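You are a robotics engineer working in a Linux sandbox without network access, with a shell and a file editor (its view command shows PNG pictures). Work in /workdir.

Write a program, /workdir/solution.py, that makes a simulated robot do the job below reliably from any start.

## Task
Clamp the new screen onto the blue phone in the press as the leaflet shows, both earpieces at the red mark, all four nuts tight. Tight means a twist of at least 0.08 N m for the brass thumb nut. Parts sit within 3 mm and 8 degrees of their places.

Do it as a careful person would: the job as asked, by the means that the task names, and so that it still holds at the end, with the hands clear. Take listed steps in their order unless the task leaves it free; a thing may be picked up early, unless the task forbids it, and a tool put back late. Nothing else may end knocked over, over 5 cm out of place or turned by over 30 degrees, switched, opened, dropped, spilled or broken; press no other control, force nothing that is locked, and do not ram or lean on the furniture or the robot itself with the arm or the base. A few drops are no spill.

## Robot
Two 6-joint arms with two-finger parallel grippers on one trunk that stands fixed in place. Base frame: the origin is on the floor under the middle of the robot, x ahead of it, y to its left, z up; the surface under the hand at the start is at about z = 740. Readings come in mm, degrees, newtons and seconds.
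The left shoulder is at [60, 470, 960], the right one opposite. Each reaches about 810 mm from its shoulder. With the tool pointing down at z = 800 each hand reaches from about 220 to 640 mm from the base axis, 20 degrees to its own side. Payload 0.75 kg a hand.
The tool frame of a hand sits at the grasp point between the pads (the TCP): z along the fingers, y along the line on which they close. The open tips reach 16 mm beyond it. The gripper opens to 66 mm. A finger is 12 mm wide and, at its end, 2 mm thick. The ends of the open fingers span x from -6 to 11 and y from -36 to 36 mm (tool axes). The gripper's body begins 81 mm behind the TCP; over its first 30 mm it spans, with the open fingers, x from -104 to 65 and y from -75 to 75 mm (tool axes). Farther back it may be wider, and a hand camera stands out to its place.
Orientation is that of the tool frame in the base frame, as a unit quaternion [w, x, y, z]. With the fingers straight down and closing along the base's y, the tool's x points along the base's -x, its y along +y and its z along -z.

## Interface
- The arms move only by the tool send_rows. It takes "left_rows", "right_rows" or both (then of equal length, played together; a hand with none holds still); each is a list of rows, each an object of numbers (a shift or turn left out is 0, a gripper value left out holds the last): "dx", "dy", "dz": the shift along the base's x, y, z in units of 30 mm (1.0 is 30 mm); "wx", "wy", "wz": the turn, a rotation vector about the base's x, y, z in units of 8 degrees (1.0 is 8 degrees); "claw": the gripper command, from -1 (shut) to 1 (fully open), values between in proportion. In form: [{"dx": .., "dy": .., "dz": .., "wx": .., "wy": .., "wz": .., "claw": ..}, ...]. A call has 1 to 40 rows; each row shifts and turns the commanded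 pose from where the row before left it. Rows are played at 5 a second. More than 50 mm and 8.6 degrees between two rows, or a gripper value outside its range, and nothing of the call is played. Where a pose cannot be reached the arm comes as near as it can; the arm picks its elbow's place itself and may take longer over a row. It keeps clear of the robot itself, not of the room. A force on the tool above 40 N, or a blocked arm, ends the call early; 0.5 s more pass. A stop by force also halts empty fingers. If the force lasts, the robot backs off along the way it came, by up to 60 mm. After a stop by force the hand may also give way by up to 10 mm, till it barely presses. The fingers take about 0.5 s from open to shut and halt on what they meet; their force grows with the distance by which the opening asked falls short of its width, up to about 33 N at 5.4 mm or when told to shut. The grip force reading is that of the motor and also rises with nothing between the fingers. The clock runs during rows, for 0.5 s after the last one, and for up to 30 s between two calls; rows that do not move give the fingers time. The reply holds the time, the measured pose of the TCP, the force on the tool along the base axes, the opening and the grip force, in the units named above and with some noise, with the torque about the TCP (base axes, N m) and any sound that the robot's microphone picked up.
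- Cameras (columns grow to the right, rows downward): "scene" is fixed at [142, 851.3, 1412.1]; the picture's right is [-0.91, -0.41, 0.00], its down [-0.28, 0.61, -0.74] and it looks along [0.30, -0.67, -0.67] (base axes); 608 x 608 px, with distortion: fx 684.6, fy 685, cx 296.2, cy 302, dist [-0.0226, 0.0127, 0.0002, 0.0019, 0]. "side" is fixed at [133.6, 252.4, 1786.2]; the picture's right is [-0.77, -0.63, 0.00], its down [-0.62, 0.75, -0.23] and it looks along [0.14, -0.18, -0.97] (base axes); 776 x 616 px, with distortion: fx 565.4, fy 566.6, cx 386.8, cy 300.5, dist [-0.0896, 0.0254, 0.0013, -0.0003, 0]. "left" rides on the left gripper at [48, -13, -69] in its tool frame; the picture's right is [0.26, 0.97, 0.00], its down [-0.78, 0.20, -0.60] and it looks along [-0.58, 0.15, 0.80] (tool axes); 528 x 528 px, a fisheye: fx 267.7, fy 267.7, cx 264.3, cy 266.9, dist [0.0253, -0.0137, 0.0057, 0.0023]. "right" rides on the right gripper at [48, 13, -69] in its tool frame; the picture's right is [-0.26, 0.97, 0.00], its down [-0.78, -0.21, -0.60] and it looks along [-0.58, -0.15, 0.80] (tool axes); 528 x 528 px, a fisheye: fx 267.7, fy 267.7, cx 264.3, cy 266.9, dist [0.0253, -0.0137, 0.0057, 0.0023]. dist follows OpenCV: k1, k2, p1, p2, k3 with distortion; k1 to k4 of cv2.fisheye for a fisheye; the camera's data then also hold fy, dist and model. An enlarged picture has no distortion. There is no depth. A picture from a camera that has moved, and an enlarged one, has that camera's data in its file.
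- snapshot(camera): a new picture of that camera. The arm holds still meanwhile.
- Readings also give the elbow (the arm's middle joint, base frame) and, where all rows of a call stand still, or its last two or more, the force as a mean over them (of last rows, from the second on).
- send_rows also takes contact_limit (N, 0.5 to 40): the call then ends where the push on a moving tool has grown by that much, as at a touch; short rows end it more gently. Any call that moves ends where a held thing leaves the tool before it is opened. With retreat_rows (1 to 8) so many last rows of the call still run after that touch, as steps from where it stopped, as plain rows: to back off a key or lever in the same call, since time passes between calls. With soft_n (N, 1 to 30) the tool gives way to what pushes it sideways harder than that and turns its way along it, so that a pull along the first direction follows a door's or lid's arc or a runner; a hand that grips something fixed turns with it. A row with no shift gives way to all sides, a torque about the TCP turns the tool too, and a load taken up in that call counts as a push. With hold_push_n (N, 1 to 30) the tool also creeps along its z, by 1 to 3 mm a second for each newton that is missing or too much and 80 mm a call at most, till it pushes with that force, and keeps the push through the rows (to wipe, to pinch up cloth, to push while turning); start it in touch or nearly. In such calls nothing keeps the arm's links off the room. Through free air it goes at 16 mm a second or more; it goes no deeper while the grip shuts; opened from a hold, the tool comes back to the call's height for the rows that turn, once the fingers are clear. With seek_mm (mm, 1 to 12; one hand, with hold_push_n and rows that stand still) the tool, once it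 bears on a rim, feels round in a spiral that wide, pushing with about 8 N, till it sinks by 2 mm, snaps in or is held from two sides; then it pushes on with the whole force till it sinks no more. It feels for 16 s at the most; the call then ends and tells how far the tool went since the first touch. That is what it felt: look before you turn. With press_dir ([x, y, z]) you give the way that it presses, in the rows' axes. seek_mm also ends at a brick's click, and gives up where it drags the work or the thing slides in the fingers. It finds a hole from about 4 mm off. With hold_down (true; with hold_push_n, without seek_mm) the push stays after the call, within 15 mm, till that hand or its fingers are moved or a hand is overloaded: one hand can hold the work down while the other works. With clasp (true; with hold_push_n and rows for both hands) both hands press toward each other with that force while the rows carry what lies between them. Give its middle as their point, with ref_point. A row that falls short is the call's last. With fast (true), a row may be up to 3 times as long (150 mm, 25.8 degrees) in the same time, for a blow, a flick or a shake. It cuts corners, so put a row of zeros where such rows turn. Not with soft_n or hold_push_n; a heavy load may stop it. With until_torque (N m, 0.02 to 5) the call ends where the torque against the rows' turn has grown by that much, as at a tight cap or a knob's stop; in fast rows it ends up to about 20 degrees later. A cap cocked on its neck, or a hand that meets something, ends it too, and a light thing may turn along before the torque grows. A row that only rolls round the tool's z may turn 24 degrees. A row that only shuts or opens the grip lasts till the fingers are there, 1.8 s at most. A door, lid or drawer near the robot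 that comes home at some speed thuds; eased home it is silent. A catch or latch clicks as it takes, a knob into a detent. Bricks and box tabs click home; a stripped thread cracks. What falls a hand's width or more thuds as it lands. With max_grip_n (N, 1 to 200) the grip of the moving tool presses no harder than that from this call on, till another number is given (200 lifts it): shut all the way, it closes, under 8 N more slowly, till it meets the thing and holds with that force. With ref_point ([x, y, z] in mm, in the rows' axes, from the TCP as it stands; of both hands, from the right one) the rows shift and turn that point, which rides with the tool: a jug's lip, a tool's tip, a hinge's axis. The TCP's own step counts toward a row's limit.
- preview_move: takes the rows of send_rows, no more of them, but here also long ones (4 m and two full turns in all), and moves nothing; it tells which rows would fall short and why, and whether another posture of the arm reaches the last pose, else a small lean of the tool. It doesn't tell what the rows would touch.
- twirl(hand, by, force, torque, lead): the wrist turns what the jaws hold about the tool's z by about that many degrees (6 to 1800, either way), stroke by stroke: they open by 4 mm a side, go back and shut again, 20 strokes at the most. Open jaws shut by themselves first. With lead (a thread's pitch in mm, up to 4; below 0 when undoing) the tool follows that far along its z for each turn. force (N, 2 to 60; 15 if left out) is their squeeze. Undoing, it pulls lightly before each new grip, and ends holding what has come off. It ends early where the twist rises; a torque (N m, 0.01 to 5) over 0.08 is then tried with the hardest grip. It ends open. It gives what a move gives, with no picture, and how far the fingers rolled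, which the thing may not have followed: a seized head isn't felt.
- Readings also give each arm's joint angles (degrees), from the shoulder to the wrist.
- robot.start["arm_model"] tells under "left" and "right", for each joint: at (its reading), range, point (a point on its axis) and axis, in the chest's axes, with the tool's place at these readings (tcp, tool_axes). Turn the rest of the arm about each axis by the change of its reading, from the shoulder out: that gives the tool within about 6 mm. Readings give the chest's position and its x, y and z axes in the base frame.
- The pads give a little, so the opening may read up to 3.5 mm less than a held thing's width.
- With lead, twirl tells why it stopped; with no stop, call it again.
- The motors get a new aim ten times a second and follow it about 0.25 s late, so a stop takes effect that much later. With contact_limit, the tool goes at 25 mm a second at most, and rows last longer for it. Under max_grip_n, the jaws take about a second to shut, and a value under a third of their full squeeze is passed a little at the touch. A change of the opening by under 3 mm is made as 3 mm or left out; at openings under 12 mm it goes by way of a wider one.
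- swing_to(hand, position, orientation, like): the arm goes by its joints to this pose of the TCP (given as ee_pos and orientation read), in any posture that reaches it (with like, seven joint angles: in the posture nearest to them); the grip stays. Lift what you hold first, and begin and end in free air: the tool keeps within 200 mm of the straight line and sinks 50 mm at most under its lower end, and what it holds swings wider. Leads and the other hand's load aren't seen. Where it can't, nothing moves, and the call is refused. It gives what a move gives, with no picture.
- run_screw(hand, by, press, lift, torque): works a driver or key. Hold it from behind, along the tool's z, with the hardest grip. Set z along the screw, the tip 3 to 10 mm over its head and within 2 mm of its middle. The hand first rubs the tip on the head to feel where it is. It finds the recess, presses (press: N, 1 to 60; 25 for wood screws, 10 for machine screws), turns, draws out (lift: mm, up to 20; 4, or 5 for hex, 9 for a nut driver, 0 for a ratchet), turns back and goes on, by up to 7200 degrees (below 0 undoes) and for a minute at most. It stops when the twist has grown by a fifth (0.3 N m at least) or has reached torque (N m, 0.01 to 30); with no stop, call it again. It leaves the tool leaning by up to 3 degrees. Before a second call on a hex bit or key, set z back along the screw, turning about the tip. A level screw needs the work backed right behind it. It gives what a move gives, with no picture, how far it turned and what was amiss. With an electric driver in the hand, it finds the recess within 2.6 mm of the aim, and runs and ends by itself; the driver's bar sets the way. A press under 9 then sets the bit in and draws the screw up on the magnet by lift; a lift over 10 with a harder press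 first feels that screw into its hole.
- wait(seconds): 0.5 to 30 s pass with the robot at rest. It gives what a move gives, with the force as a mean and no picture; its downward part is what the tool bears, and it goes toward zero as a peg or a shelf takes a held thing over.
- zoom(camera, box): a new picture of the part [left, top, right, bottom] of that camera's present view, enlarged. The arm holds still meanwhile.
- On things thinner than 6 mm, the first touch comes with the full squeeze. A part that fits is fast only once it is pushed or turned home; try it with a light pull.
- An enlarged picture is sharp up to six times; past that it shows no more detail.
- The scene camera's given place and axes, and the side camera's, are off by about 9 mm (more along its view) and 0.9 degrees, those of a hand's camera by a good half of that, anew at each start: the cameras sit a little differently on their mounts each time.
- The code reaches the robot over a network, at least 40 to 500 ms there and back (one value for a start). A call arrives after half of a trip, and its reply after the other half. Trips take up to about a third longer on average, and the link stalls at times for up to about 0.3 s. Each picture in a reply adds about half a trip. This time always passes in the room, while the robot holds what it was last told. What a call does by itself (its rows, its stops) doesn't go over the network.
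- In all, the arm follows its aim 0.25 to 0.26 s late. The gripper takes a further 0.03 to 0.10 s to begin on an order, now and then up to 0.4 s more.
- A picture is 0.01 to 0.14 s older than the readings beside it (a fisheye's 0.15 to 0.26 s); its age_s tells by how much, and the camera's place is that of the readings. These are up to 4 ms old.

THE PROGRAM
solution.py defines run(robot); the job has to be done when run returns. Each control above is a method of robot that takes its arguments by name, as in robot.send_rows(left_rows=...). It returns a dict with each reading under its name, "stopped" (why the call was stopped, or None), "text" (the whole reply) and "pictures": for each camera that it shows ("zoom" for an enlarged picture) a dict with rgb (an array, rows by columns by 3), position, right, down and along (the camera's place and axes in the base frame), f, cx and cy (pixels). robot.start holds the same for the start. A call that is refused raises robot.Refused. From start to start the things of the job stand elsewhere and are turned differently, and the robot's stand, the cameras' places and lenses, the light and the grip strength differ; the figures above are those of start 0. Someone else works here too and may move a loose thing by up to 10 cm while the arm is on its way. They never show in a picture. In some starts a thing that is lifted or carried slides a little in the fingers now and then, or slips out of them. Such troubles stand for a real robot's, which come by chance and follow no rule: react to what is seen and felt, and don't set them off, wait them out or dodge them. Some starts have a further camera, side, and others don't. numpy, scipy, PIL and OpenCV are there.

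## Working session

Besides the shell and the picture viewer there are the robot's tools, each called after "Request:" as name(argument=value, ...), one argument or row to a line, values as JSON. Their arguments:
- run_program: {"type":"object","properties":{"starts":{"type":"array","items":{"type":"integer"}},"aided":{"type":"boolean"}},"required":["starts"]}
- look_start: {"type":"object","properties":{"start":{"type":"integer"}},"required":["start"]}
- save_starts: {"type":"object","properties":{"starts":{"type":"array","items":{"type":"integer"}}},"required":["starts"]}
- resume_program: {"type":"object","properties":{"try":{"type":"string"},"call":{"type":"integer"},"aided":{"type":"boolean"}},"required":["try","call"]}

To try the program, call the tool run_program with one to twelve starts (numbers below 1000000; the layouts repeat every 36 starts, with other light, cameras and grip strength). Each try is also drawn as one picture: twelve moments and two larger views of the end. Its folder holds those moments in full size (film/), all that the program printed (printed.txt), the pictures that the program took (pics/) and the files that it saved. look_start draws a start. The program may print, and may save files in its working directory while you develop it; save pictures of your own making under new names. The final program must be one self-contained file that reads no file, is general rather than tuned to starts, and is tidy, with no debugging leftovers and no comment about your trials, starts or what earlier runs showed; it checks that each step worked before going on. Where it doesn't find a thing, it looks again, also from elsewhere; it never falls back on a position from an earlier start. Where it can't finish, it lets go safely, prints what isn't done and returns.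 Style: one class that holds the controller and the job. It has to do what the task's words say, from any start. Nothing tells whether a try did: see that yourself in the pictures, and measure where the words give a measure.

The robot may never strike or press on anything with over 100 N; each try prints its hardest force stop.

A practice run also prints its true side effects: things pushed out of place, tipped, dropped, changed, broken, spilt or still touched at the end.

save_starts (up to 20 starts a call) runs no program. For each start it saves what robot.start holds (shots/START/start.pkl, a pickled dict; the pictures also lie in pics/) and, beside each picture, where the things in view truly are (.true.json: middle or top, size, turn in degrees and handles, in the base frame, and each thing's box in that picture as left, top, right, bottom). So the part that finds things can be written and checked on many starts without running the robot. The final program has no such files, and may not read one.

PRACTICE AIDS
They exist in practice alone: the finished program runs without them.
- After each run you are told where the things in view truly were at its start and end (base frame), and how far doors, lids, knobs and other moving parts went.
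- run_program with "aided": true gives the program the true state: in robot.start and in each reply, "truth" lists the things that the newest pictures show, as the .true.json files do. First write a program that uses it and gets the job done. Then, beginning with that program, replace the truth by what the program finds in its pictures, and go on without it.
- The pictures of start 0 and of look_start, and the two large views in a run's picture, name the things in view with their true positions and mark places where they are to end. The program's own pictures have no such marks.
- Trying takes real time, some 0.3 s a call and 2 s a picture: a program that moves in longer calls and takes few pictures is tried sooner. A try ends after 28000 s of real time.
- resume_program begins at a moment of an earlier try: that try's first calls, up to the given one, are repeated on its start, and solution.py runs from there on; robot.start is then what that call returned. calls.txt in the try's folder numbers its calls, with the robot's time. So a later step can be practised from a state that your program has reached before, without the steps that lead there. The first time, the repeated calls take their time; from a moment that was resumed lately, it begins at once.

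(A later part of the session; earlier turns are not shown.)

```bash
cd /workdir && grep -v '^$' $(ls -d runs/*/ | tail -1)printed.txt | grep -v "shut" | python3 -c "
import sys,re
out=''
for l in sys.stdin:
    l=l.rstrip()
    if l.startswith('   back'): out+='\n'+l
    elif 'locate thumb' in l or 'wrench' in l: out+=' | '+l.strip()
    else: out+='\n'+l
print(out)" | cut -c1-170
```

```text
SAVED c659 t 1217.3 call 659
== t1217 thumb nut L x0 (3, 270, 0) cost 10 from [270.  75. 740.   0.] slot [-30.  44.  48.   0.] | [1] t1231 locate thumb  0.00/0 [0. 0. 0. 0. 0. 0.]
the thumb nut is not where it was; looking again
   sight True [416.74   7.87  -6.69]
   found thumb nut [413.  -90.4 740.    0.    0.    1.2] 0.79
SAVED c707 t 1309.5 call 707
== t1310 thumb nut R x-0 (3, 90, 0) cost 41 from [413. -90. 740.   1.] to [270.   0.   0.] | [2] t1320 locate thumb  0.80/72 [ 0.2 -1.4 -2.  -0.  -0.  -0.4]
  [3] t1329 check_hold thumb  0.66/38 [-0.2  2.1 -3.6 -0.3  0.   0.6]
  [4] t1329 check_hold thumb  0.72/40 [-0.3  1.5 -3.5 -9.5  2.3  0.2]
SAVED c722 t 1339.7 call 722
== t1340 thumb nut L x0 (3, 270, 0) cost 10 from [270.   0. 740.   0.] slot [-30.  44.  48.   0.] | [5] t1353 locate thumb  0.72/66 [ 0.1  2.5 -2.1  0.   0.   1.4]
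  [6] t1367 check_hold thumb  0.70/40 [ 1.3 -1.9 -3.8  0.4  0.1 -0.4]
  [7] t1367 check_hold thumb  0.71/45 [ 1.4 -1.6 -4.  10.2  1.8  1.3]
  [8] t1372 check_hold thumb  0.69/40 [ 0.  -1.1 -1.1  0.1  0.1 -0. ]
  [9] t1372 check_hold thumb  0.76/49 [-0.1 -1.3 -1.9  8.8  3.   3.2]
  [10] t1372 aim_at press 1.00/43 [-0.1  0.1 -0.2  0.2  0.  -0.1]
     settle  [-0.5  0.3  5.8  0.2 -0.  -0.1] [-1.  0.  2.]
     lower   [-0.5  1.4 -2.9  0.5  0.1 -0.1] [-5.  8.  2.]
     wiggle  [-1.2  1.9 -3.3  0.7  0.3 -0.2] [-5.  7.  1.]
  [11] t1382 check_hold thumb  0.61/35 [-0.  -0.1 -0.2  0.1  0.   0.2]
  [12] t1382 check_hold thumb  0.78/48 [-0.4  0.5  0.1  8.9  3.5  0.6]
     settle  [-0.4  0.7  7.6  0.2 -0.3 -0.5] [ 7. -8. -4.]
     lower   [-0.7  2.1 -1.5  0.6 -0.1 -0.5] [-2.  2.  2.]
     wiggle  [-1.7  1.6 -2.8  0.5  0.2 -0.5] [-4.  3.  3.]
  [13] t1395 check_hold thumb  0.76/47 [ 0.1  0.  -0.1  0.1 -0.   0.1]
     settle  [-0.1 -0.4  6.2 -0.3  0.3  3. ] [ 6. -7. -4.]
     lower   [-0.7 -0.4 -1.6 -0.2  0.6  3.1] [-3.  3.  3.]
     wiggle  [-0.6 -0.2 -2.4 -0.1  0.5  3. ] [-3.  3.  1.]
  [14] t1407 check_hold thumb  0.77/48 [ 0.   0.2  0.1  0.1 -0.1  0.2] | [15] t1411 locate thumb  0.21/19 [-0.7 -5.1  0.2  0.  -0.  -1. ]
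the thumb nut is not in its place; looking again
   sight True [416.85   7.73  -6.69]
   found thumb nut [391.8  54.6 798.6 -22.6 -13.2  -0.2] 0.62
SAVED c778 t 1436.5 call 778
== t1436 tighten right [ 30. -44.  48.] | [16] t1450 locate thumb  0.93/82 [-0.5  0.2 -0.8  0.   0.1  0.6]
   back 0.09 | [17] t1456 locate thumb  0.99/90 [ 1.2  0.2  0.8  0.  -0.  -1. ] | wrench 0.00 q6 164 0.17 22.4
   back 0.09 | [18] t1472 locate thumb  0.98/89 [ 0.3  0.1 -0.8 -0.  -0.   0.5] | wrench 0.00 q6 164 0.12 22.4
   back 0.07 | [19] t1485 locate thumb  0.99/90 [-0.1  0.  -0.7 -0.  -0.1  0.9] | wrench 0.00 q6 164 0.13 22.4
   back 0.1 | [20] t1501 locate thumb  1.00/91 [-0.   0.1 -0.6 -0.  -0.   1.3] | wrench 0.00 q6 164 0.13 22.4
   back 0.12 | [21] t1517 locate thumb  0.98/89 [-0.1 -0.3 -0.9 -0.  -0.  -0. ] | wrench 0.00 q6 164 0.13 22.4
   back 0.07 | [22] t1532 locate thumb  0.97/88 [ 0.2  0.3 -1.2 -0.  -0.   0.6] | wrench 0.00 q6 164 0.11 22.4
   back 0.12 | [23] t1547 locate thumb  0.96/88 [-0.2  0.2 -0.8 -0.  -0.   1. ] | wrench 0.27 q6 -94 0.18 22.0
SAVED c845 t 1564.4 call 845
== t1564 tighten left [30. 44. 48.] | [24] t1577 locate thumb  0.87/79 [ 0.8  1.3  0.6  0.1 -0.1 -2.3]
   back 0.06 | [25] t1584 locate thumb  0.97/87 [-1.5 -1.2 -1.1  0.   0.  -1.2] | wrench 0.00 q6 -160 0.13 22.4
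   back 0.08 | [26] t1600 locate thumb  0.98/88 [ 0.2 -0.6 -0.4 -0.1  0.   0.4] | wrench 0.00 q6 -160 0.08 22.4
   back 0.05 | [27] t1618 locate thumb  0.97/87 [-0.1 -0.1 -0.6 -0.1 -0.  -1.6] | wrench 0.00 q6 -160 0.14 22.4
   back 0.08 | [28] t1633 locate thumb  0.98/87 [ 0.2  0.3 -0.5 -0.1  0.   0.7] | wrench 0.00 q6 -160 0.14 22.7
   back 0.07 | [29] t1651 locate thumb  0.95/85 [ 0.1 -0.2 -1.2 -0.1 -0.  -1.3] | wrench 0.00 q6 -160 0.1 22.7
   back 0.08 | [30] t1665 locate thumb  0.91/84 [-0.1  0.3 -0.7 -0.1 -0.   1.5] | wrench 0.00 q6 -160 0.1 22.4
   back 0.12 | [31] t1679 locate thumb  0.93/83 [-0.1 -0.2 -1.1 -0.1 -0.  -1.2] | wrench 0.32 q6 53 0.37 22.7
SAVED c912 t 1694.6 call 912
== t1695 tighten right [-30. -44.  48.] | [32] t1706 locate thumb  0.97/86 [-0.5 -0.5  0.3 -0.   0.   3.2]
   back 0.1 | [33] t1721 locate thumb  0.80/71 [ 1.4  1.   0.   0.  -0.  -0.7] | wrench 0.00 q6 164 0.15 22.7
   back 0.07 | [34] t1735 locate thumb  0.80/72 [ 0.6  0.1 -0.7  0.  -0.1  0.2] | wrench 0.00 q6 164 0.12 22.4
   back 0.12 | [35] t1755 locate thumb  0.82/73 [-0.   0.  -0.6  0.  -0.1  0.9] | wrench 0.00 q6 164 0.09 22.4
   back 0.09 | [36] t1774 locate thumb  0.84/76 [-0.3 -0.3 -1.1  0.  -0.1 -0.3] | wrench 0.00 q6 164 0.05 22.9
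   back 0.07 | [37] t1790 locate thumb  0.81/74 [ 0.   0.3 -0.8  0.  -0.   0.6] | wrench 0.00 q6 164 0.09 22.9
   back 0.17 | [38] t1803 locate thumb  0.83/74 [ 0.1 -0.1 -0.8  0.  -0.1  1.6] | wrench 0.00 q6 164 0.1 22.9
   back 0.1 | [39] t1820 locate thumb  0.83/74 [-0.1 -0.2 -0.9  0.  -0.1  1.2] | wrench 0.00 q6 -88 0.12 21.3
   back 0.03 | [40] t1835 locate thumb  0.83/75 [ 0.2  0.2 -0.6  0.  -0.   0.5] | wrench 0.00 q6 -145 -0.12 13.4
   back 0.1 | [41] t1846 locate thumb  0.87/78 [-1.6 -1.4 -0.   0.  -0.  -1.1] | wrench 0.21 q6 -138 0.22 22.7
SAVED c1013 t 1862.7 call 1013
== t1863 tighten left [-30.  44.  48.] | [42] t1877 locate thumb  0.45/41 [-1.1 -6.4 -0.5  0.   0.   1.4]
the thumb nut is not where it was; looking again
   sight True [416.69   7.6   -6.64]
SAVED c1026 t 1886.8 call 1026
== t1887 tighten left [-30.  44.  48.] | [43] t1893 locate thumb  0.45/41 [-1.1 -5.8 -0.6 -0.   0.   0.6]
the thumb nut is not where it was; looking again
   sight True [416.44   7.48  -6.59]
SAVED c1037 t 1902.6 call 1037
== t1903 tighten left [-30.  44.  48.] | [44] t1909 locate thumb  0.47/43 [-1.3 -5.2 -0.7  0.   0.   0.9]
the thumb nut is not where it was; looking again
   sight True [416.22   7.07  -6.55]
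SAVED c1048 t 1918.4 call 1048
== t1918 tighten left [-30.  44.  48.] | [45] t1924 locate thumb  0.46/43 [-1.5 -4.9 -0.8  0.  -0.   0.5]
the thumb nut is not where it was; looking again
   sight True [416.11   6.67  -6.52]
SAVED c1059 t 1934.3 call 1059
== t1934 tighten left [-30.  44.  48.] | [46] t1940 locate thumb  0.44/41 [-1.8 -4.7 -0.9  0.  -0.   0.8]
the thumb nut is not where it was; looking again
   sight True [416.09   6.52  -6.52]
SAVED c1070 t 1950.3 call 1070
== t1950 tighten left [-30.  44.  48.] | [47] t1956 locate thumb  0.45/42 [-2.  -4.5 -1.   0.  -0.   0.3]
the thumb nut is not where it was; looking again
   sight True [416.03   6.44  -6.5 ]
SAVED c1081 t 1966.3 call 1081
== t1966 tighten left [-30.  44.  48.] | [48] t1972 locate thumb  0.45/42 [-2.  -4.6 -0.9  0.  -0.   1. ]
the thumb nut is not where it was; looking again
   sight True [416.02   6.33  -6.5 ]
Stopped because not all nuts are tight. Not done: tightening the nuts, putting the press back.
END t 1989.0 calls 1094
```

```bash
cd /workdir && wc -l src/*.py && cat src/a_head.py
```

```text
  578 src/a_head.py
  199 src/b_control.py
  121 src/c_look.py
   52 src/d_find.py
  155 src/e_plan.py
  197 src/f_handle.py
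  166 src/g_job.py
 1468 total
"""Clamp a new screen onto a phone in a screen press, with two arms and their hand cameras.

Lengths are in mm and angles in degrees; poses are 4 x 4 matrices in the base frame unless
said otherwise. A part's frame lies in the middle of its underside, the press's in the middle
of its top face, with x toward the red mark.
"""
from contextlib import suppress
from functools import cache, partial
from itertools import islice, pairwise, product, takewhile

import cv2
import numpy as np
from scipy.optimize import least_squares
from scipy.spatial import ConvexHull
from scipy.spatial.transform import Rotation


class Trouble(Exception):
    """A step has not worked."""


class Record:
    """A bundle of named values."""

    def __init__(self, **values):
        self.__dict__.update(values)


# ---------------------------------------------------------------------- rigid motions

def turn(x=0.0, y=0.0, z=0.0):
    """The pose that turns by this rotation vector."""
    pose = np.eye(4)
    pose[:3, :3] = cv2.Rodrigues(np.radians([x, y, z]))[0]
    return pose


def shift(x=0.0, y=0.0, z=0.0):
    pose = np.eye(4)
    pose[:3, 3] = x, y, z
    return pose


def inv(pose):
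    back = np.eye(4)
    back[:3, :3] = pose[:3, :3].T
    back[:3, 3] = -pose[:3, :3].T @ pose[:3, 3]
    return back


def carry(pose, points):
    return np.asarray(points, float) @ pose[:3, :3].T + pose[:3, 3]


def twist(pose):
    """Shift and rotation vector of a pose."""
    return np.r_[pose[:3, 3], Rotation.from_matrix(pose[:3, :3]).as_rotvec(degrees=True)]


def untwist(vector):
    return shift(*vector[:3]) @ turn(*vector[3:])


def gap(start, end):
    """Shift and turn along the base axes that take one pose to another."""
    return np.r_[end[:3, 3] - start[:3, 3], twist(end @ inv(start))[3:]]


def unit(vector):
    return vector / np.maximum(np.linalg.norm(vector, axis=-1, keepdims=True), 1e-9)


def heading(pose):
    return np.degrees(np.arctan2(pose[1, 0], pose[0, 0]))


def tilt(pose):
    return np.degrees(np.arccos(np.clip(pose[2, 2], -1, 1)))


def level(x, y, z, yaw=0.0):
    return shift(x, y, z) @ turn(z=yaw)


def apart(a, b):
    """Distance between two poses, seen from above."""
    return np.hypot(*(a[:2, 3] - b[:2, 3]))


def wrap(angle, period=360):
    return (angle + period / 2) % period - period / 2


# ---------------------------------------------------------------------- shapes

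# Tints weigh the four channels of a balanced image: red, green, blue and brass.
BRIGHT = np.array([1.0, 1, 1, 0]) / 3
DARK = -BRIGHT
STEEL = BRIGHT.copy()
RED = np.array([1.0, -1, 0, 0])
GREEN = np.array([-0.5, 1, -0.5, 0])
BLUE = np.array([-1.0, 0, 1, 0])
WARM = -BLUE
YELLOW = np.array([0.5, 0.5, -1, 0])
SILVER = 0.6 * BRIGHT + BLUE
BRASS = np.array([0.0, 0, 0, 1])


def rect(hx, hy, radius=0.0, at=(0, 0)):
    if not radius:
        return np.array([(hx, hy), (-hx, hy), (-hx, -hy), (hx, -hy)], float) + at
    arc = np.radians(np.linspace(0, 90, 6))
    return np.vstack([corner + radius * np.c_[np.cos(arc + k * np.pi / 2), np.sin(arc + k * np.pi / 2)]
                      for k, corner in enumerate(rect(hx - radius, hy - radius))]) + at


def box(x0, x1, y0, y1):
    return rect((x1 - x0) / 2, (y1 - y0) / 2, at=((x0 + x1) / 2, (y0 + y1) / 2))


def disc(radius, at=(0, 0), count=20):
    arc = np.arange(count) * 2 * np.pi / count
    return radius * np.c_[np.cos(arc), np.sin(arc)] + at


def layers(*rings):
    return np.vstack([np.c_[ring, np.full(len(ring), z)] for ring, z in rings])


def prism(ring, bottom, top):
    return layers((ring, bottom), (ring, top))


def solid(points, tint=None, weight=1.0, floor=-1e9, step=2.0, opaque=True, glossy=False):
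    """A convex body. It stands out by its tint, or by darkness too if glossy; its outline counts above floor."""
    hull = ConvexHull(points)
    edges = [(*np.delete(face, k), f, g) for f, face in enumerate(hull.simplices)
             for k, g in enumerate(hull.neighbors[f]) if f < g]
    return Record(points=points, middle=points.mean(0), faces=hull.equations, edges=np.array(edges),
                  planes=np.unique(hull.equations.round(6), axis=0),
                  tint=tint, weight=weight, floor=floor, step=step, opaque=opaque, glossy=glossy)


def mark(ring, z, tint, weight=1.0, step=2.0):
    """A patch of colour or the mouth of a hole."""
    return solid(prism(ring, z, z + 0.02), tint, weight, step=step, opaque=False)


def silhouette(body, eye):
    """Points on a body's outline as seen from eye, with the directions along it and out of it."""
    front = body.faces[:, :3] @ eye + body.faces[:, 3] > 0
    edges = body.edges[front[body.edges[:, 2]] != front[body.edges[:, 3]]]
    a, b = body.points[edges[:, 0]], body.points[edges[:, 1]]
    ends = np.cumsum(np.linalg.norm(b - a, axis=1))
    run = np.arange(body.step / 2, ends[-1] if len(ends) else 0, body.step)
    k = np.searchsorted(ends, run)
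    along = unit(b - a)[k]
    points = b[k] - along * (ends[k] - run)[:, None]
    out = unit(np.cross(along, points - eye))
    out *= np.sign(((points - body.middle) * out).sum(1))[:, None]
    keep = points[:, 2] > body.floor
    return points[keep], along[keep], out[keep]


def pierced(body, eye, points, reach=1.0):
    """Which sight lines from eye to the points meet the body."""
    start = body.planes[:, :3] @ eye + body.planes[:, 3]
    rate = (points - eye) @ body.planes[:, :3].T
    share = -start / np.where(np.abs(rate) < 1e-9, 1e-9, rate)
    enter = np.where(rate < 0, share, 0).max(1)
    leave = np.where(rate >= 0, share, reach).min(1)
    return enter < np.minimum(leave, reach)


def outline(shape, pose, others=()):
    """The visible outline of a shape at a pose in the camera's frame, among other shapes."""
    eye = inv(pose)[:3, 3]
    parts = [(k, *silhouette(body, eye)) for k, body in enumerate(shape) if body.tint is not None]
    owner = np.concatenate([np.full(len(part[1]), part[0]) for part in parts])
    points, along, out = (np.vstack([part[i] for part in parts]) for i in (1, 2, 3))
    hidden = np.zeros(len(points), bool)
    for k, body in enumerate(shape):
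        if body.opaque:
            hit = pierced(body, eye, points + 0.05 * out, 0.998)
            alike = np.array([other.tint is body.tint for other in shape])[owner] & (owner != k)
            for side in (0.05, 1.0) if alike.any() else ():
                hit |= alike & pierced(body, eye, points + side * out, 9.0)
            hidden |= hit & (owner != k)
    for other, where in others:
        across = inv(where) @ pose
        for body, side in product(other, (-1.0, 1.5)):
            if body.opaque:
                hidden |= pierced(body, carry(across, eye), carry(across, points + side * out), 0.995)
    owner = owner[~hidden]
    tints = np.array([np.zeros(4) if body.tint is None else body.tint for body in shape])
    return Record(points=points[~hidden], along=along[~hidden], out=out[~hidden], owner=owner,
                  tint=tints[owner], weight=np.array([body.weight for body in shape])[owner],
                  glossy=np.array([body.glossy for body in shape])[owner])


# ---------------------------------------------------------------------- pictures

SPANS = 9, 6, 4, 3, 2, 1.2, 0.8, 0.6


def project(pic, points):
    """Pixels of points in the camera's frame, for a fisheye picture or an enlarged one."""
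    x, y, z = np.moveaxis(points, -1, 0)
    if pic.get('model') == 'fisheye':
        radius = np.hypot(x, y)
        angle = np.arctan2(radius, z)
        gain = angle * np.polyval(np.r_[pic['dist'][::-1], 1], angle * angle) / np.maximum(radius, 1e-9)
    else:
        gain = 1 / np.maximum(z, 1e-3)
    return np.stack([pic['cx'] + pic['f'] * gain * x, pic['cy'] + pic.get('fy', pic['f']) * gain * y], -1) - 0.5


def in_picture(pic, pixels, margin=4):
    rows, columns = pic['rgb'].shape[:2]
    inside = ((pixels > margin) & (pixels < [columns - 1 - margin, rows - 1 - margin])).all(-1)
    if pic.get('model') == 'fisheye':
        inside &= np.hypot(pixels[..., 0] - pic['cx'], pixels[..., 1] - pic['cy']) < 1.1 * pic['f'] - margin
    return inside


def sample(image, pixels):
    pixels = np.clip(pixels, -9, 9999).astype(np.float32)
    return cv2.remap(image, pixels[..., 0], pixels[..., 1], cv2.INTER_LINEAR, borderMode=cv2.BORDER_REPLICATE)


def colour_cast(pic):
    """The tint that a camera gives the grey table."""
    colours = pic['rgb'][20:200, 100:430].reshape(-1, 3).astype(float)
    bright = colours.mean(1)
    grey = (bright > 0.8 * np.percentile(bright, 60)) & (np.ptp(colours, axis=1) < 0.22 * bright) & (bright < 235)
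    cast = np.median(colours[grey], 0) if grey.sum() > 100 else np.ones(3)
    return cast / cast.mean()


def balance(pic, cast):
    """Add the picture's image, in which the table is about 1 in every colour; brass is yellow or glints."""
    image = cv2.GaussianBlur(pic['rgb'].astype(np.float32), (0, 0), 0.7) / np.float32(cast)
    image /= max(np.percentile(image[::4, ::4].mean(2), 75), 60)
    pic['image'] = np.dstack([image, np.maximum(image @ np.float32(YELLOW[:3]), image.mean(2) - 0.85)])
    return pic


def find_edges(pic, rim, pose, span):
    """For each point of an outline, the nearest edge of the right tint within span."""
    def pixels(points):
        return project(pic, carry(pose, points))

    centre = pixels(rim.points)
    slope = np.stack([pixels(rim.points + 0.01 * axis) - centre for axis in np.eye(3)], -1) / 0.01
    tangent = unit(np.einsum('nij,nj->ni', slope, rim.along))
    normal = tangent[:, ::-1] * [1, -1]
    lever = np.einsum('ni,nij->nj', normal, slope)
    scale = (lever * rim.out).sum(1)
    normal, lever, scale = normal * np.sign(scale)[:, None], lever * np.sign(scale)[:, None], np.abs(scale)
    reach = np.clip(span * scale, 2.0, 45.0)[:, None]
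    run = np.arange(-np.ceil(reach.max()) - 2, np.ceil(reach.max()) + 2.1, 0.5)
    line = centre[:, None] + normal[:, None] * run[:, None]
    profile = sum(sample(pic['image'], line + side * tangent[:, None]) for side in (-1, 0, 1)) / 3
    change = np.pad(profile[:, :-4] - profile[:, 4:], ((0, 0), (2, 2), (0, 0)))
    fall = np.maximum(np.einsum('nsc,nc->ns', change, rim.tint), 0.7 * rim.glossy[:, None] * (change @ DARK))
    peak = (fall >= np.roll(fall, 1, 1)) & (fall > np.roll(fall, -1, 1)) & in_picture(pic, line)
    merit = fall * peak * (1 - 0.7 * (run / reach) ** 2) * (np.abs(run) <= reach)
    n, k = np.arange(len(merit)), np.clip(merit.argmax(1), 3, len(run) - 4)
    before, top, after = fall[n, k - 1], fall[n, k], fall[n, k + 1]
    miss = run[k] + 0.25 * np.clip((before - after) / np.minimum(before - 2 * top + after, -1e-6), -1, 1)
    seen = in_picture(pic, centre)
    strength = np.clip((merit[n, k] - 0.02) / 0.08, 0, 1) * seen
    return miss, np.c_[lever, np.radians(np.cross(rim.points, lever))], scale, strength, seen


def fit(pics, shape, guess, spread, others=(), spans=SPANS[3:]):
    """Fit a shape's outline to pictures from one place; poses are in the camera's frame.

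    spread is how far the guess may be off, along and about the shape's axes.
    """
    prior = np.diag(1 / np.square(spread, dtype=float))
    pose = guess
    for span in spans:
        rim = outline(shape, pose, others)
        if len(rim.points) < 8:
            return Record(pose=guess, info=prior, hits=0.0, share=0.0)
        miss, rows, scale, strength, seen = map(
            np.concatenate, zip(*(find_edges(pic, rim, pose, span) for pic in pics)))
        base = strength * np.tile(rim.weight, len(pics)) / (0.25 + (0.25 * scale) ** 2)
        away, step = twist(inv(guess) @ pose), np.zeros(6)
        for width in (1.0, 0.7, 0.5, 0.35, 0.35):
            weight = base / (1 + ((miss - rows @ step) / np.maximum(width * span * scale, 0.5)) ** 2) ** 2
            info = (rows.T * weight) @ rows + prior
            step = np.linalg.solve(info, (rows.T * weight) @ miss - prior @ away)
        pose = pose @ untwist(step)
    hits = (strength * (np.abs(miss - rows @ step) < np.maximum(0.9, 0.5 * scale))).sum()
    return Record(pose=pose, info=info, hits=hits / len(pics), share=hits / max(seen.sum(), 1))


def top_view(pic, camera, points):
    """The picture's colours at a grid of points in the base frame; blank where it does not show them."""
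    pixels = project(pic, carry(inv(camera), points))
    return sample(pic['image'], pixels) * in_picture(pic, pixels)[..., None]


def coloured(image, colour):
    """Where an image lies within a colour's ranges of hue, saturation and value."""
    hsv = cv2.cvtColor(image[..., :3].copy(), cv2.COLOR_RGB2HSV)
    hsv[..., 0] = (hsv[..., 0] + 60) % 360 - 60
    return cv2.inRange(hsv, *np.array(colour, float).T) > 0


def search(pic, camera, kind, rest, step):
    """Poses at the height rest where outline and colours of a kind of thing show, the best first."""
    run = np.arange(-290, 290, step)
    grid = np.stack(np.broadcast_arrays(camera[0, 3] + run[:, None], camera[1, 3] + run, rest + kind.height), -1)
    image, rim = top_view(pic, camera, grid), outline(kind.shape, shift(z=5000) @ DOWN)
    keep = np.flatnonzero(np.abs(rim.points[:, 2] - kind.height) < 1.5)
    keep = keep[::max(1, len(keep) // 50)]
    radius = np.linalg.norm(rim.points[keep, :2], axis=1).max()
    margin = int(radius / step) + 2

    @cache
    def edges(tint, way):
        grey = image @ np.float32(tint)
        slope = np.dstack([cv2.Sobel(grey, -1, 0, 1), cv2.Sobel(grey, -1, 1, 0)]) / 4
        fall = -slope @ np.float32([np.cos(way * np.pi / 8), np.sin(way * np.pi / 8)])
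        strength = np.clip((fall - 0.02) / 0.1, 0, 1) * (fall > 0.88 * np.linalg.norm(slope, axis=2))
        return np.pad(cv2.dilate(strength, np.ones((3, 3))), margin)

    def mean_at(maps, points, yaw):
        cells = np.rint(points[:, :2] @ turn(z=-yaw)[:2, :2] / step).astype(int) + margin
        return sum(part[i:i + len(run), j:j + len(run)] for part, (i, j) in zip(maps, cells)) / len(cells)

    patches = [(np.pad(np.float32(coloured(image, colour)), margin), points) for colour, points in kind.patches]
    yaws = np.arange(0, max(kind.symmetry, 1), np.degrees(1.5 * step / radius))
    best, best_yaw = np.zeros((2, len(run), len(run)), np.float32)
    for yaw in yaws:
        ways = np.rint((np.degrees(np.arctan2(rim.out[keep, 1], rim.out[keep, 0])) + yaw) / 22.5) % 16
        score = mean_at(map(edges, map(tuple, rim.tint[keep]), ways), rim.points[keep], yaw)
        for patch, points in patches:
            score *= np.minimum(1, 1.4 * mean_at([patch] * len(points), points, yaw))
        best_yaw[score > best], best = yaw, np.maximum(best, score)
    best, found = cv2.GaussianBlur(best, (0, 0), 0.8), []
    while best.max() > 0.4 and len(found) < kind.count + 2:
        i, j = np.unravel_index(best.argmax(), best.shape)
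        found.append((best[i, j], level(*grid[i, j, :2], rest, best_yaw[i, j])))
        cv2.circle(best, (int(j), int(i)), int(20 / step), 0, -1)
    return found


# ---------------------------------------------------------------------- the robot

SIDE = {'left': -1, 'right': 1}
SHOULDER = {'left': np.array([60, 470, 960.0]), 'right': np.array([60, -470, 960.0])}
MOUNT = {'left': shift(47.8, -12.7, -69.05) @ turn(-31.12, -23.97, 72.44),
         'right': shift(47.8, 12.7, -69.05) @ turn(-25.67, -33.37, 100.83)}
UPPER_ARM, FOREARM, HAND = np.array([59.55, 0, 300]), 300.0, 199.8
LOWEST = np.array([-120, -60, 27, -120, 12, -171.0])
HIGHEST = np.array([120, 70, 170, 120, 122, 171.0])
FRICTION = np.array([0.24, 0.2, 0.15, 0.2, 0.2, 0.25])
JOINT_SETS = sorted(map(np.array, list(product((False, True), repeat=6))[1:]), key=lambda free: free @ [5, 4, 6, 1, 1, 1])
POSTURE = np.array([1, 1, 0.5, 1.5, 1, 0.5])
DOWN = turn(y=180)
SIGHT = unit(np.array([-0.1, 0, 1]))
TIP = 16.0
TIPS = shift(3.25, 0, TIP)
WIDEST = 66.0
STROKE = 160.0


def chain(side, joints):
    """The tool's pose at these joint angles, and its rates of shift and turn for each joint."""
    sign, shoulder = SIDE[side], SHOULDER[side]
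    waist = turn(z=sign * joints[0])[:3, :3]
    upper = waist @ turn(y=joints[1])[:3, :3]
    fore = upper @ turn(y=joints[2])[:3, :3]
    rolled = fore @ turn(z=sign * joints[3])[:3, :3]
    pose = np.eye(4)
    pose[:3, :3] = rolled @ (turn(y=joints[4]) @ turn(z=sign * joints[5]))[:3, :3]
    elbow = shoulder + upper @ UPPER_ARM
    wrist = elbow + FOREARM * fore[:, 2]
    pose[:3, 3] = wrist + HAND * pose[:3, 2]
    axes = np.array([sign * waist[:, 2], waist[:, 1], waist[:, 1], sign * fore[:, 2], rolled[:, 1],
                     sign * pose[:3, 2]])
    levers = pose[:3, 3] - [shoulder, shoulder, elbow, wrist, wrist, wrist]
    return pose, np.vstack([np.radians(np.cross(axes, levers)).T, axes.T])


def joints_for(side, pose):
    """Joint angles for a pose of the tool; an elbow angle of 0 says that it is out of reach."""
    wrist = pose[:3, 3] - HAND * pose[:3, 2] - SHOULDER[side]
    upper, span = np.linalg.norm(UPPER_ARM), np.linalg.norm(wrist)
    if span > upper + FOREARM - 0.01:
        return np.zeros(6)
    crank = np.arctan2(UPPER_ARM[0], UPPER_ARM[2])
    waist, shoulder, elbow = np.degrees([
        np.arctan2(wrist[1], wrist[0]),
        np.arccos(wrist[2] / span) - np.arccos((upper ** 2 + span ** 2 - FOREARM ** 2) / (2 * upper * span)) - crank,
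        np.pi - np.arccos((upper ** 2 + FOREARM ** 2 - span ** 2) / (2 * upper * FOREARM)) + crank])
    rest = inv(turn(z=waist) @ turn(y=shoulder + elbow)) @ pose
    swivel, pitch, roll = np.degrees([np.arctan2(rest[1, 2], rest[0, 2]), np.arccos(np.clip(rest[2, 2], -1, 1)),
                                      np.arctan2(rest[2, 1], -rest[2, 0])])
    return np.array([SIDE[side] * waist, shoulder, elbow, SIDE[side] * swivel, pitch, SIDE[side] * roll])


def pointing(direction, yaw=0.0):
    """The tool's orientation when it leans from straight down, turned by yaw, to this direction."""
    axis = np.cross([0, 0, -1], unit(direction))
    return turn(*unit(axis) * np.degrees(np.arccos(-unit(direction)[2]))) @ turn(z=yaw) @ DOWN


def grip_at(x, y, z, yaw=0.0, lean=0.0):
    """The tool's pose that has the point between its fingertips at x, y, z."""
    return level(x, y, z, yaw) @ turn(y=lean) @ DOWN @ inv(TIPS)


def finger(opening, sign):
    """A finger's cross sections in the tool's frame."""
    return [(box(x0, x1, inner + opening / 2, outer + opening / 2) * [1, sign], z)
            for x0, x1, inner, outer, z in ((-2, 8.5, 0, 2, TIP), (-29, 31, 4, 28, -48), (-31, 31, 5, 29, -64))]


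@cache
def hand_points(opening):
    """Points all over the lower side of the fingers, the gripper's body and the camera."""
    points = []
    for sign in (-1, 1):
        for (a, za), (b, zb) in pairwise(finger(opening, sign)):
            for share in np.linspace(0, 1, int((za - zb) / 3) + 2):
                ring, part = a + share * (b - a), np.linspace(0, 1, 10, endpoint=False)[:, None, None]
                ring = (ring + part * (np.roll(ring, 1, 0) - ring)).reshape(-1, 2)
                points.append(layers((ring, za + share * (zb - za))))
    for x0, x1, width, z in ((-37, 37, 76, -73), (37, 68, 25, -66), (-104, -37, 28, -90)):
        points.append(layers((np.array(list(product(np.linspace(x0, x1, 12), np.linspace(-width, width, 21)))), z)))
    return np.vstack(points)


# ---------------------------------------------------------------------- the job's things

TABLE = 740.0
PRESS_TOP = TABLE + 13.7
RAIL_TOP = TABLE + 12.5
CORNERS = [(1, -1), (1, 1), (-1, -1), (-1, 1)]
PEG, PEG_TOP = np.array([70, 37.5]), 13.5
POST, POST_TOP = np.array([30, 44.0]), 51.6
THREAD_START, THREAD_END = 48.0, 42.0
FLAT = rect(61.5, 29, 8.3)
GYRATION = 80.0


def flat(thickness, tint, *marks):
    return [solid(prism(FLAT, 0, thickness), tint, floor=thickness - 0.5), *marks]


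def kind(name, count, height, width, symmetry, shape, patches, rest=TABLE):
    """A sort of thing: the jaws span its width, its symmetry is the turn that leaves it the same,
    and its patches are colours, each with points on its top that have it."""
    return Record(**locals())


BLACK = (-60, 300), (0, 0.5), (0.05, 0.62)
GREY = (-60, 300), (0, 0.22), (0.6, 9)
LIGHT = (-60, 300), (0, 1), (0.45, 9)
SCARLET = (-20, 13), (0.4, 1), (0.4, 9)
ORANGE = (12, 40), (0.5, 1), (0.4, 9)
GOLD = (36, 70), (0.25, 1), (0.4, 9)
GRASS = (100, 170), (0.25, 1), (0.4, 9)
NAVY = (195, 240), (0.12, 1), (0.3, 9)
BARE = (-60, 300), (0, 0.07), (0.55, 1.35)
BORDER, MIDDLE = rect(59.5, 27, 6.3)[::2], disc(1, count=8) * [36, 18]

PRESS = kind('press', 1, 0, 6, 360, [
    solid(layers((rect(87, 67, 4), 0), (rect(88, 68, 5), -1), (rect(88, 68, 5), -12)), DARK, floor=-2, step=3),
    mark(rect(6, 12, 2, (78, 0)), 0.2, RED),
    *(solid(layers((rect(3, 3, at=PEG * c), PEG_TOP), (rect(4, 4, at=PEG * c), PEG_TOP - 1)), STEEL, 0.5, step=1)
      for c in CORNERS),
    *(solid(layers((disc(2, POST * c), POST_TOP), (disc(3, POST * c), POST_TOP - 1), (disc(3, POST * c), 0)),
            STEEL, 0.5, floor=32, step=1) for c in CORNERS)],
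    [(BLACK, np.vstack([rect(78, 58), rect(10, 58)])), (SCARLET, rect(1, 5, at=(78, 0)))], PRESS_TOP)
STOP = kind('corner stop', 4, 24, 30, 360, [
    *(solid(prism(ring, 0, 24), WARM, floor=5, step=1)
      for ring in (rect(7.9, 7.9), box(0, 21.9, -0.9, 7.9), box(-0.9, 7.9, 0, 21.9))),
    mark(rect(4.35, 4.35), 24, BLUE, 0.5, step=1)],
    [(ORANGE, np.array([(12, 3.5), (18, 3.5), (3.5, 12), (3.5, 18)]))])
BAR = kind('clamp bar', 2, 10, 20, 180, [
    solid(prism(rect(56, 10, 3), 0, 10), RED, floor=3),
    *(mark(disc(3.75, (end, 0)), 10, -RED, step=1) for end in (-44, 44))],
    [(SCARLET, np.vstack([rect(32, 5), rect(10, 5)]))])
NUT = kind('thumb nut', 4, 14, 23.5, 0, [
    solid(prism(disc(11.7, count=36), 0, 14), BRASS, floor=4, step=1),
    mark(disc(3.1), 14, DARK, step=0.7)],
    [(LIGHT, disc(8, count=8))])
GREEN_PAD = kind('green pad', 1, 3, 58, 180, flat(3, GREEN), [(GRASS, MIDDLE)], RAIL_TOP)
PHONE = kind('phone', 1, 8, 58, 360, flat(8, BLUE, mark(box(8, 18, -21, 21), 7.6, RED, 0.2)),
             [(NAVY, BORDER), (GREY, rect(15, 15, at=(-20, 0)))], RAIL_TOP)
BEZEL = kind('bezel', 1, 2, 58, 180, flat(2, BRIGHT, mark(rect(52, 24, 2), 2, DARK, 0.3)), [(GREY, BORDER)], RAIL_TOP)
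SCREEN = kind('screen', 1, 3, 58, 360, flat(3, BRIGHT, mark(box(-50.7, 43, -26, 26), 3, DARK, 0.5),
                                            mark(rect(1.7, 9, 1.5, (54, 0)), 3, DARK, 0.5, step=1)),
              [(BLACK, MIDDLE), (GREY, rect(56, 18))], RAIL_TOP)
YELLOW_PAD = kind('yellow pad', 1, 6, 58, 180, flat(6, YELLOW), [(GOLD, MIDDLE)], RAIL_TOP)
PLATE = kind('pressure plate', 1, 10, 58, 180,
             [solid(layers((rect(60.8, 28.3, 7.6), 10), (FLAT, 9.3), (FLAT, 0)), SILVER, floor=9, glossy=True)],
             [(GREY, MIDDLE)], RAIL_TOP)
FLATS = [GREEN_PAD, PHONE, BEZEL, SCREEN, YELLOW_PAD, PLATE]
PARTS = [STOP, BAR, NUT, GREEN_PAD, YELLOW_PAD, PHONE, SCREEN, BEZEL, PLATE]
TRAY = kind('tray', 6, 0, 0, 180, [solid(prism(rect(80, 42), -12.5, -8)),
                                   *(solid(prism(rect(8, 42, at=(x, 0)), -8, 0)) for x in (-52, 52))], [], RAIL_TOP)
CELL = 5.0
GRID = np.stack(np.broadcast_arrays(np.arange(0, 800, CELL)[:, None], np.arange(-600, 600, CELL), TABLE), -1)


def footprint(kind, pose, margin=0.0):
    """The cells of the table's grid that a thing covers, with a margin round it."""
    points = carry(pose, np.vstack([body.points for body in kind.shape]))[:, None, :2] + disc(margin, count=8)
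    cells = (points.reshape(-1, 2) - GRID[0, 0, :2])[:, ::-1] / CELL
    return cv2.fillConvexPoly(np.zeros(GRID.shape[:2], np.uint8), cv2.convexHull(np.int32(16 * cells)), 1, shift=4) > 0


def covered(things, margin=0.0):
    return np.any([footprint(thing.kind, thing.pose, margin) for thing in things], axis=0)


def places(kind):
    """Where things of a kind are let go, in the press's frame; each place is a list of equally good poses."""
    if kind is STOP:
        return [[level(*PEG * corner, 0, yaw)] for corner, yaw in zip(CORNERS, (90, 180, 0, -90))]
    below = list(takewhile(lambda other: other is not kind, [*FLATS, BAR]))
    height = THREAD_START if kind is NUT else max(3, sum(other.height for other in below) - (len(below) > 1))
    spots = POST * CORNERS if kind is NUT else [(POST[0], 0), (-POST[0], 0)] if kind is BAR else [(0, 0)]
    return [[level(*spot, height, yaw) for yaw in range(90 * (kind is BAR), 360, kind.symmetry or 60)] for spot in spots]


def grips(kind):
    """The ways to hold a kind of thing: the tool's pose in its frame, its lean, the tips' height and a cost.

    The press is held by a post, a nut on the tool's axis, and a flat part
    best where the fingers pass between the posts.
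    """
    found = []
    for lean in range(-42, 43, 7):
        if kind is PRESS:
            ways = [(*post, 3, yaw) for post, yaw in product(POST * CORNERS, range(0, 360, 45))]
        elif kind is STOP:
            ways = [(3.5, 7, 7, 0), (3.5, 7, 7, 180), (7, 3.5, 7, 90), (7, 3.5, 7, 270)]
        elif kind is NUT:
            ways = [(*spot, 3, 30 * k) for k, spot in enumerate(disc(-TIPS[0, 3], count=12))]
        elif kind is BAR:
            ways = product([0], [0], [2], (0, 180))
        else:
            x, y, z = carry(places(kind)[0][0] @ grip_at(0, 0, 1, 0, lean), hand_points(WIDEST)).T
            low, deep = x[(z < POST_TOP) & (np.abs(np.abs(y) - POST[1]) < 4)], max(kind.height - 9.5, -6.5)
            ways = [(x * np.cos(np.radians(yaw)), 0, z, yaw) for x, z, yaw in
                    product((-28, -14, 0, 14, 28, -(low.min() + low.max()) / 2), {deep, max(deep, 0)}, (0, 180))]
        found += [Record(pose=grip_at(x, y, z + 5 * abs(np.sin(np.radians(lean))), yaw, lean), lean=lean, tips=z,
                         point=np.array([x, y, 0]), style=(z, yaw, lean),
                         cost=abs(lean) + 0.4 * abs(x) + 3 * max(0, z - kind.height + 8.5)) for x, y, z, yaw in ways]
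    return found


def upright(kind):
    return {(n, k): grip.cost for n in (0, 1) for k, grip in enumerate(kind.grips) if not grip.lean}


def tow(pose, hitch, pull):
    """The poses that the press slides through when it is pulled at a point."""
    path, count = [pose], int(np.linalg.norm(pull) / 8) + 1
    for _ in range(count):
        arm, step = path[-1][:3, :3] @ hitch, np.r_[pull, 0] / count
        swing = np.degrees((arm[0] * step[1] - arm[1] * step[0]) / (arm @ arm + GYRATION ** 2))
        path.append(level(*path[-1][:3, 3] + arm + step, heading(path[-1]) + swing) @ shift(*-hitch))
    return path


for part in PRESS, *PARTS:
    part.grips = grips(part)
```

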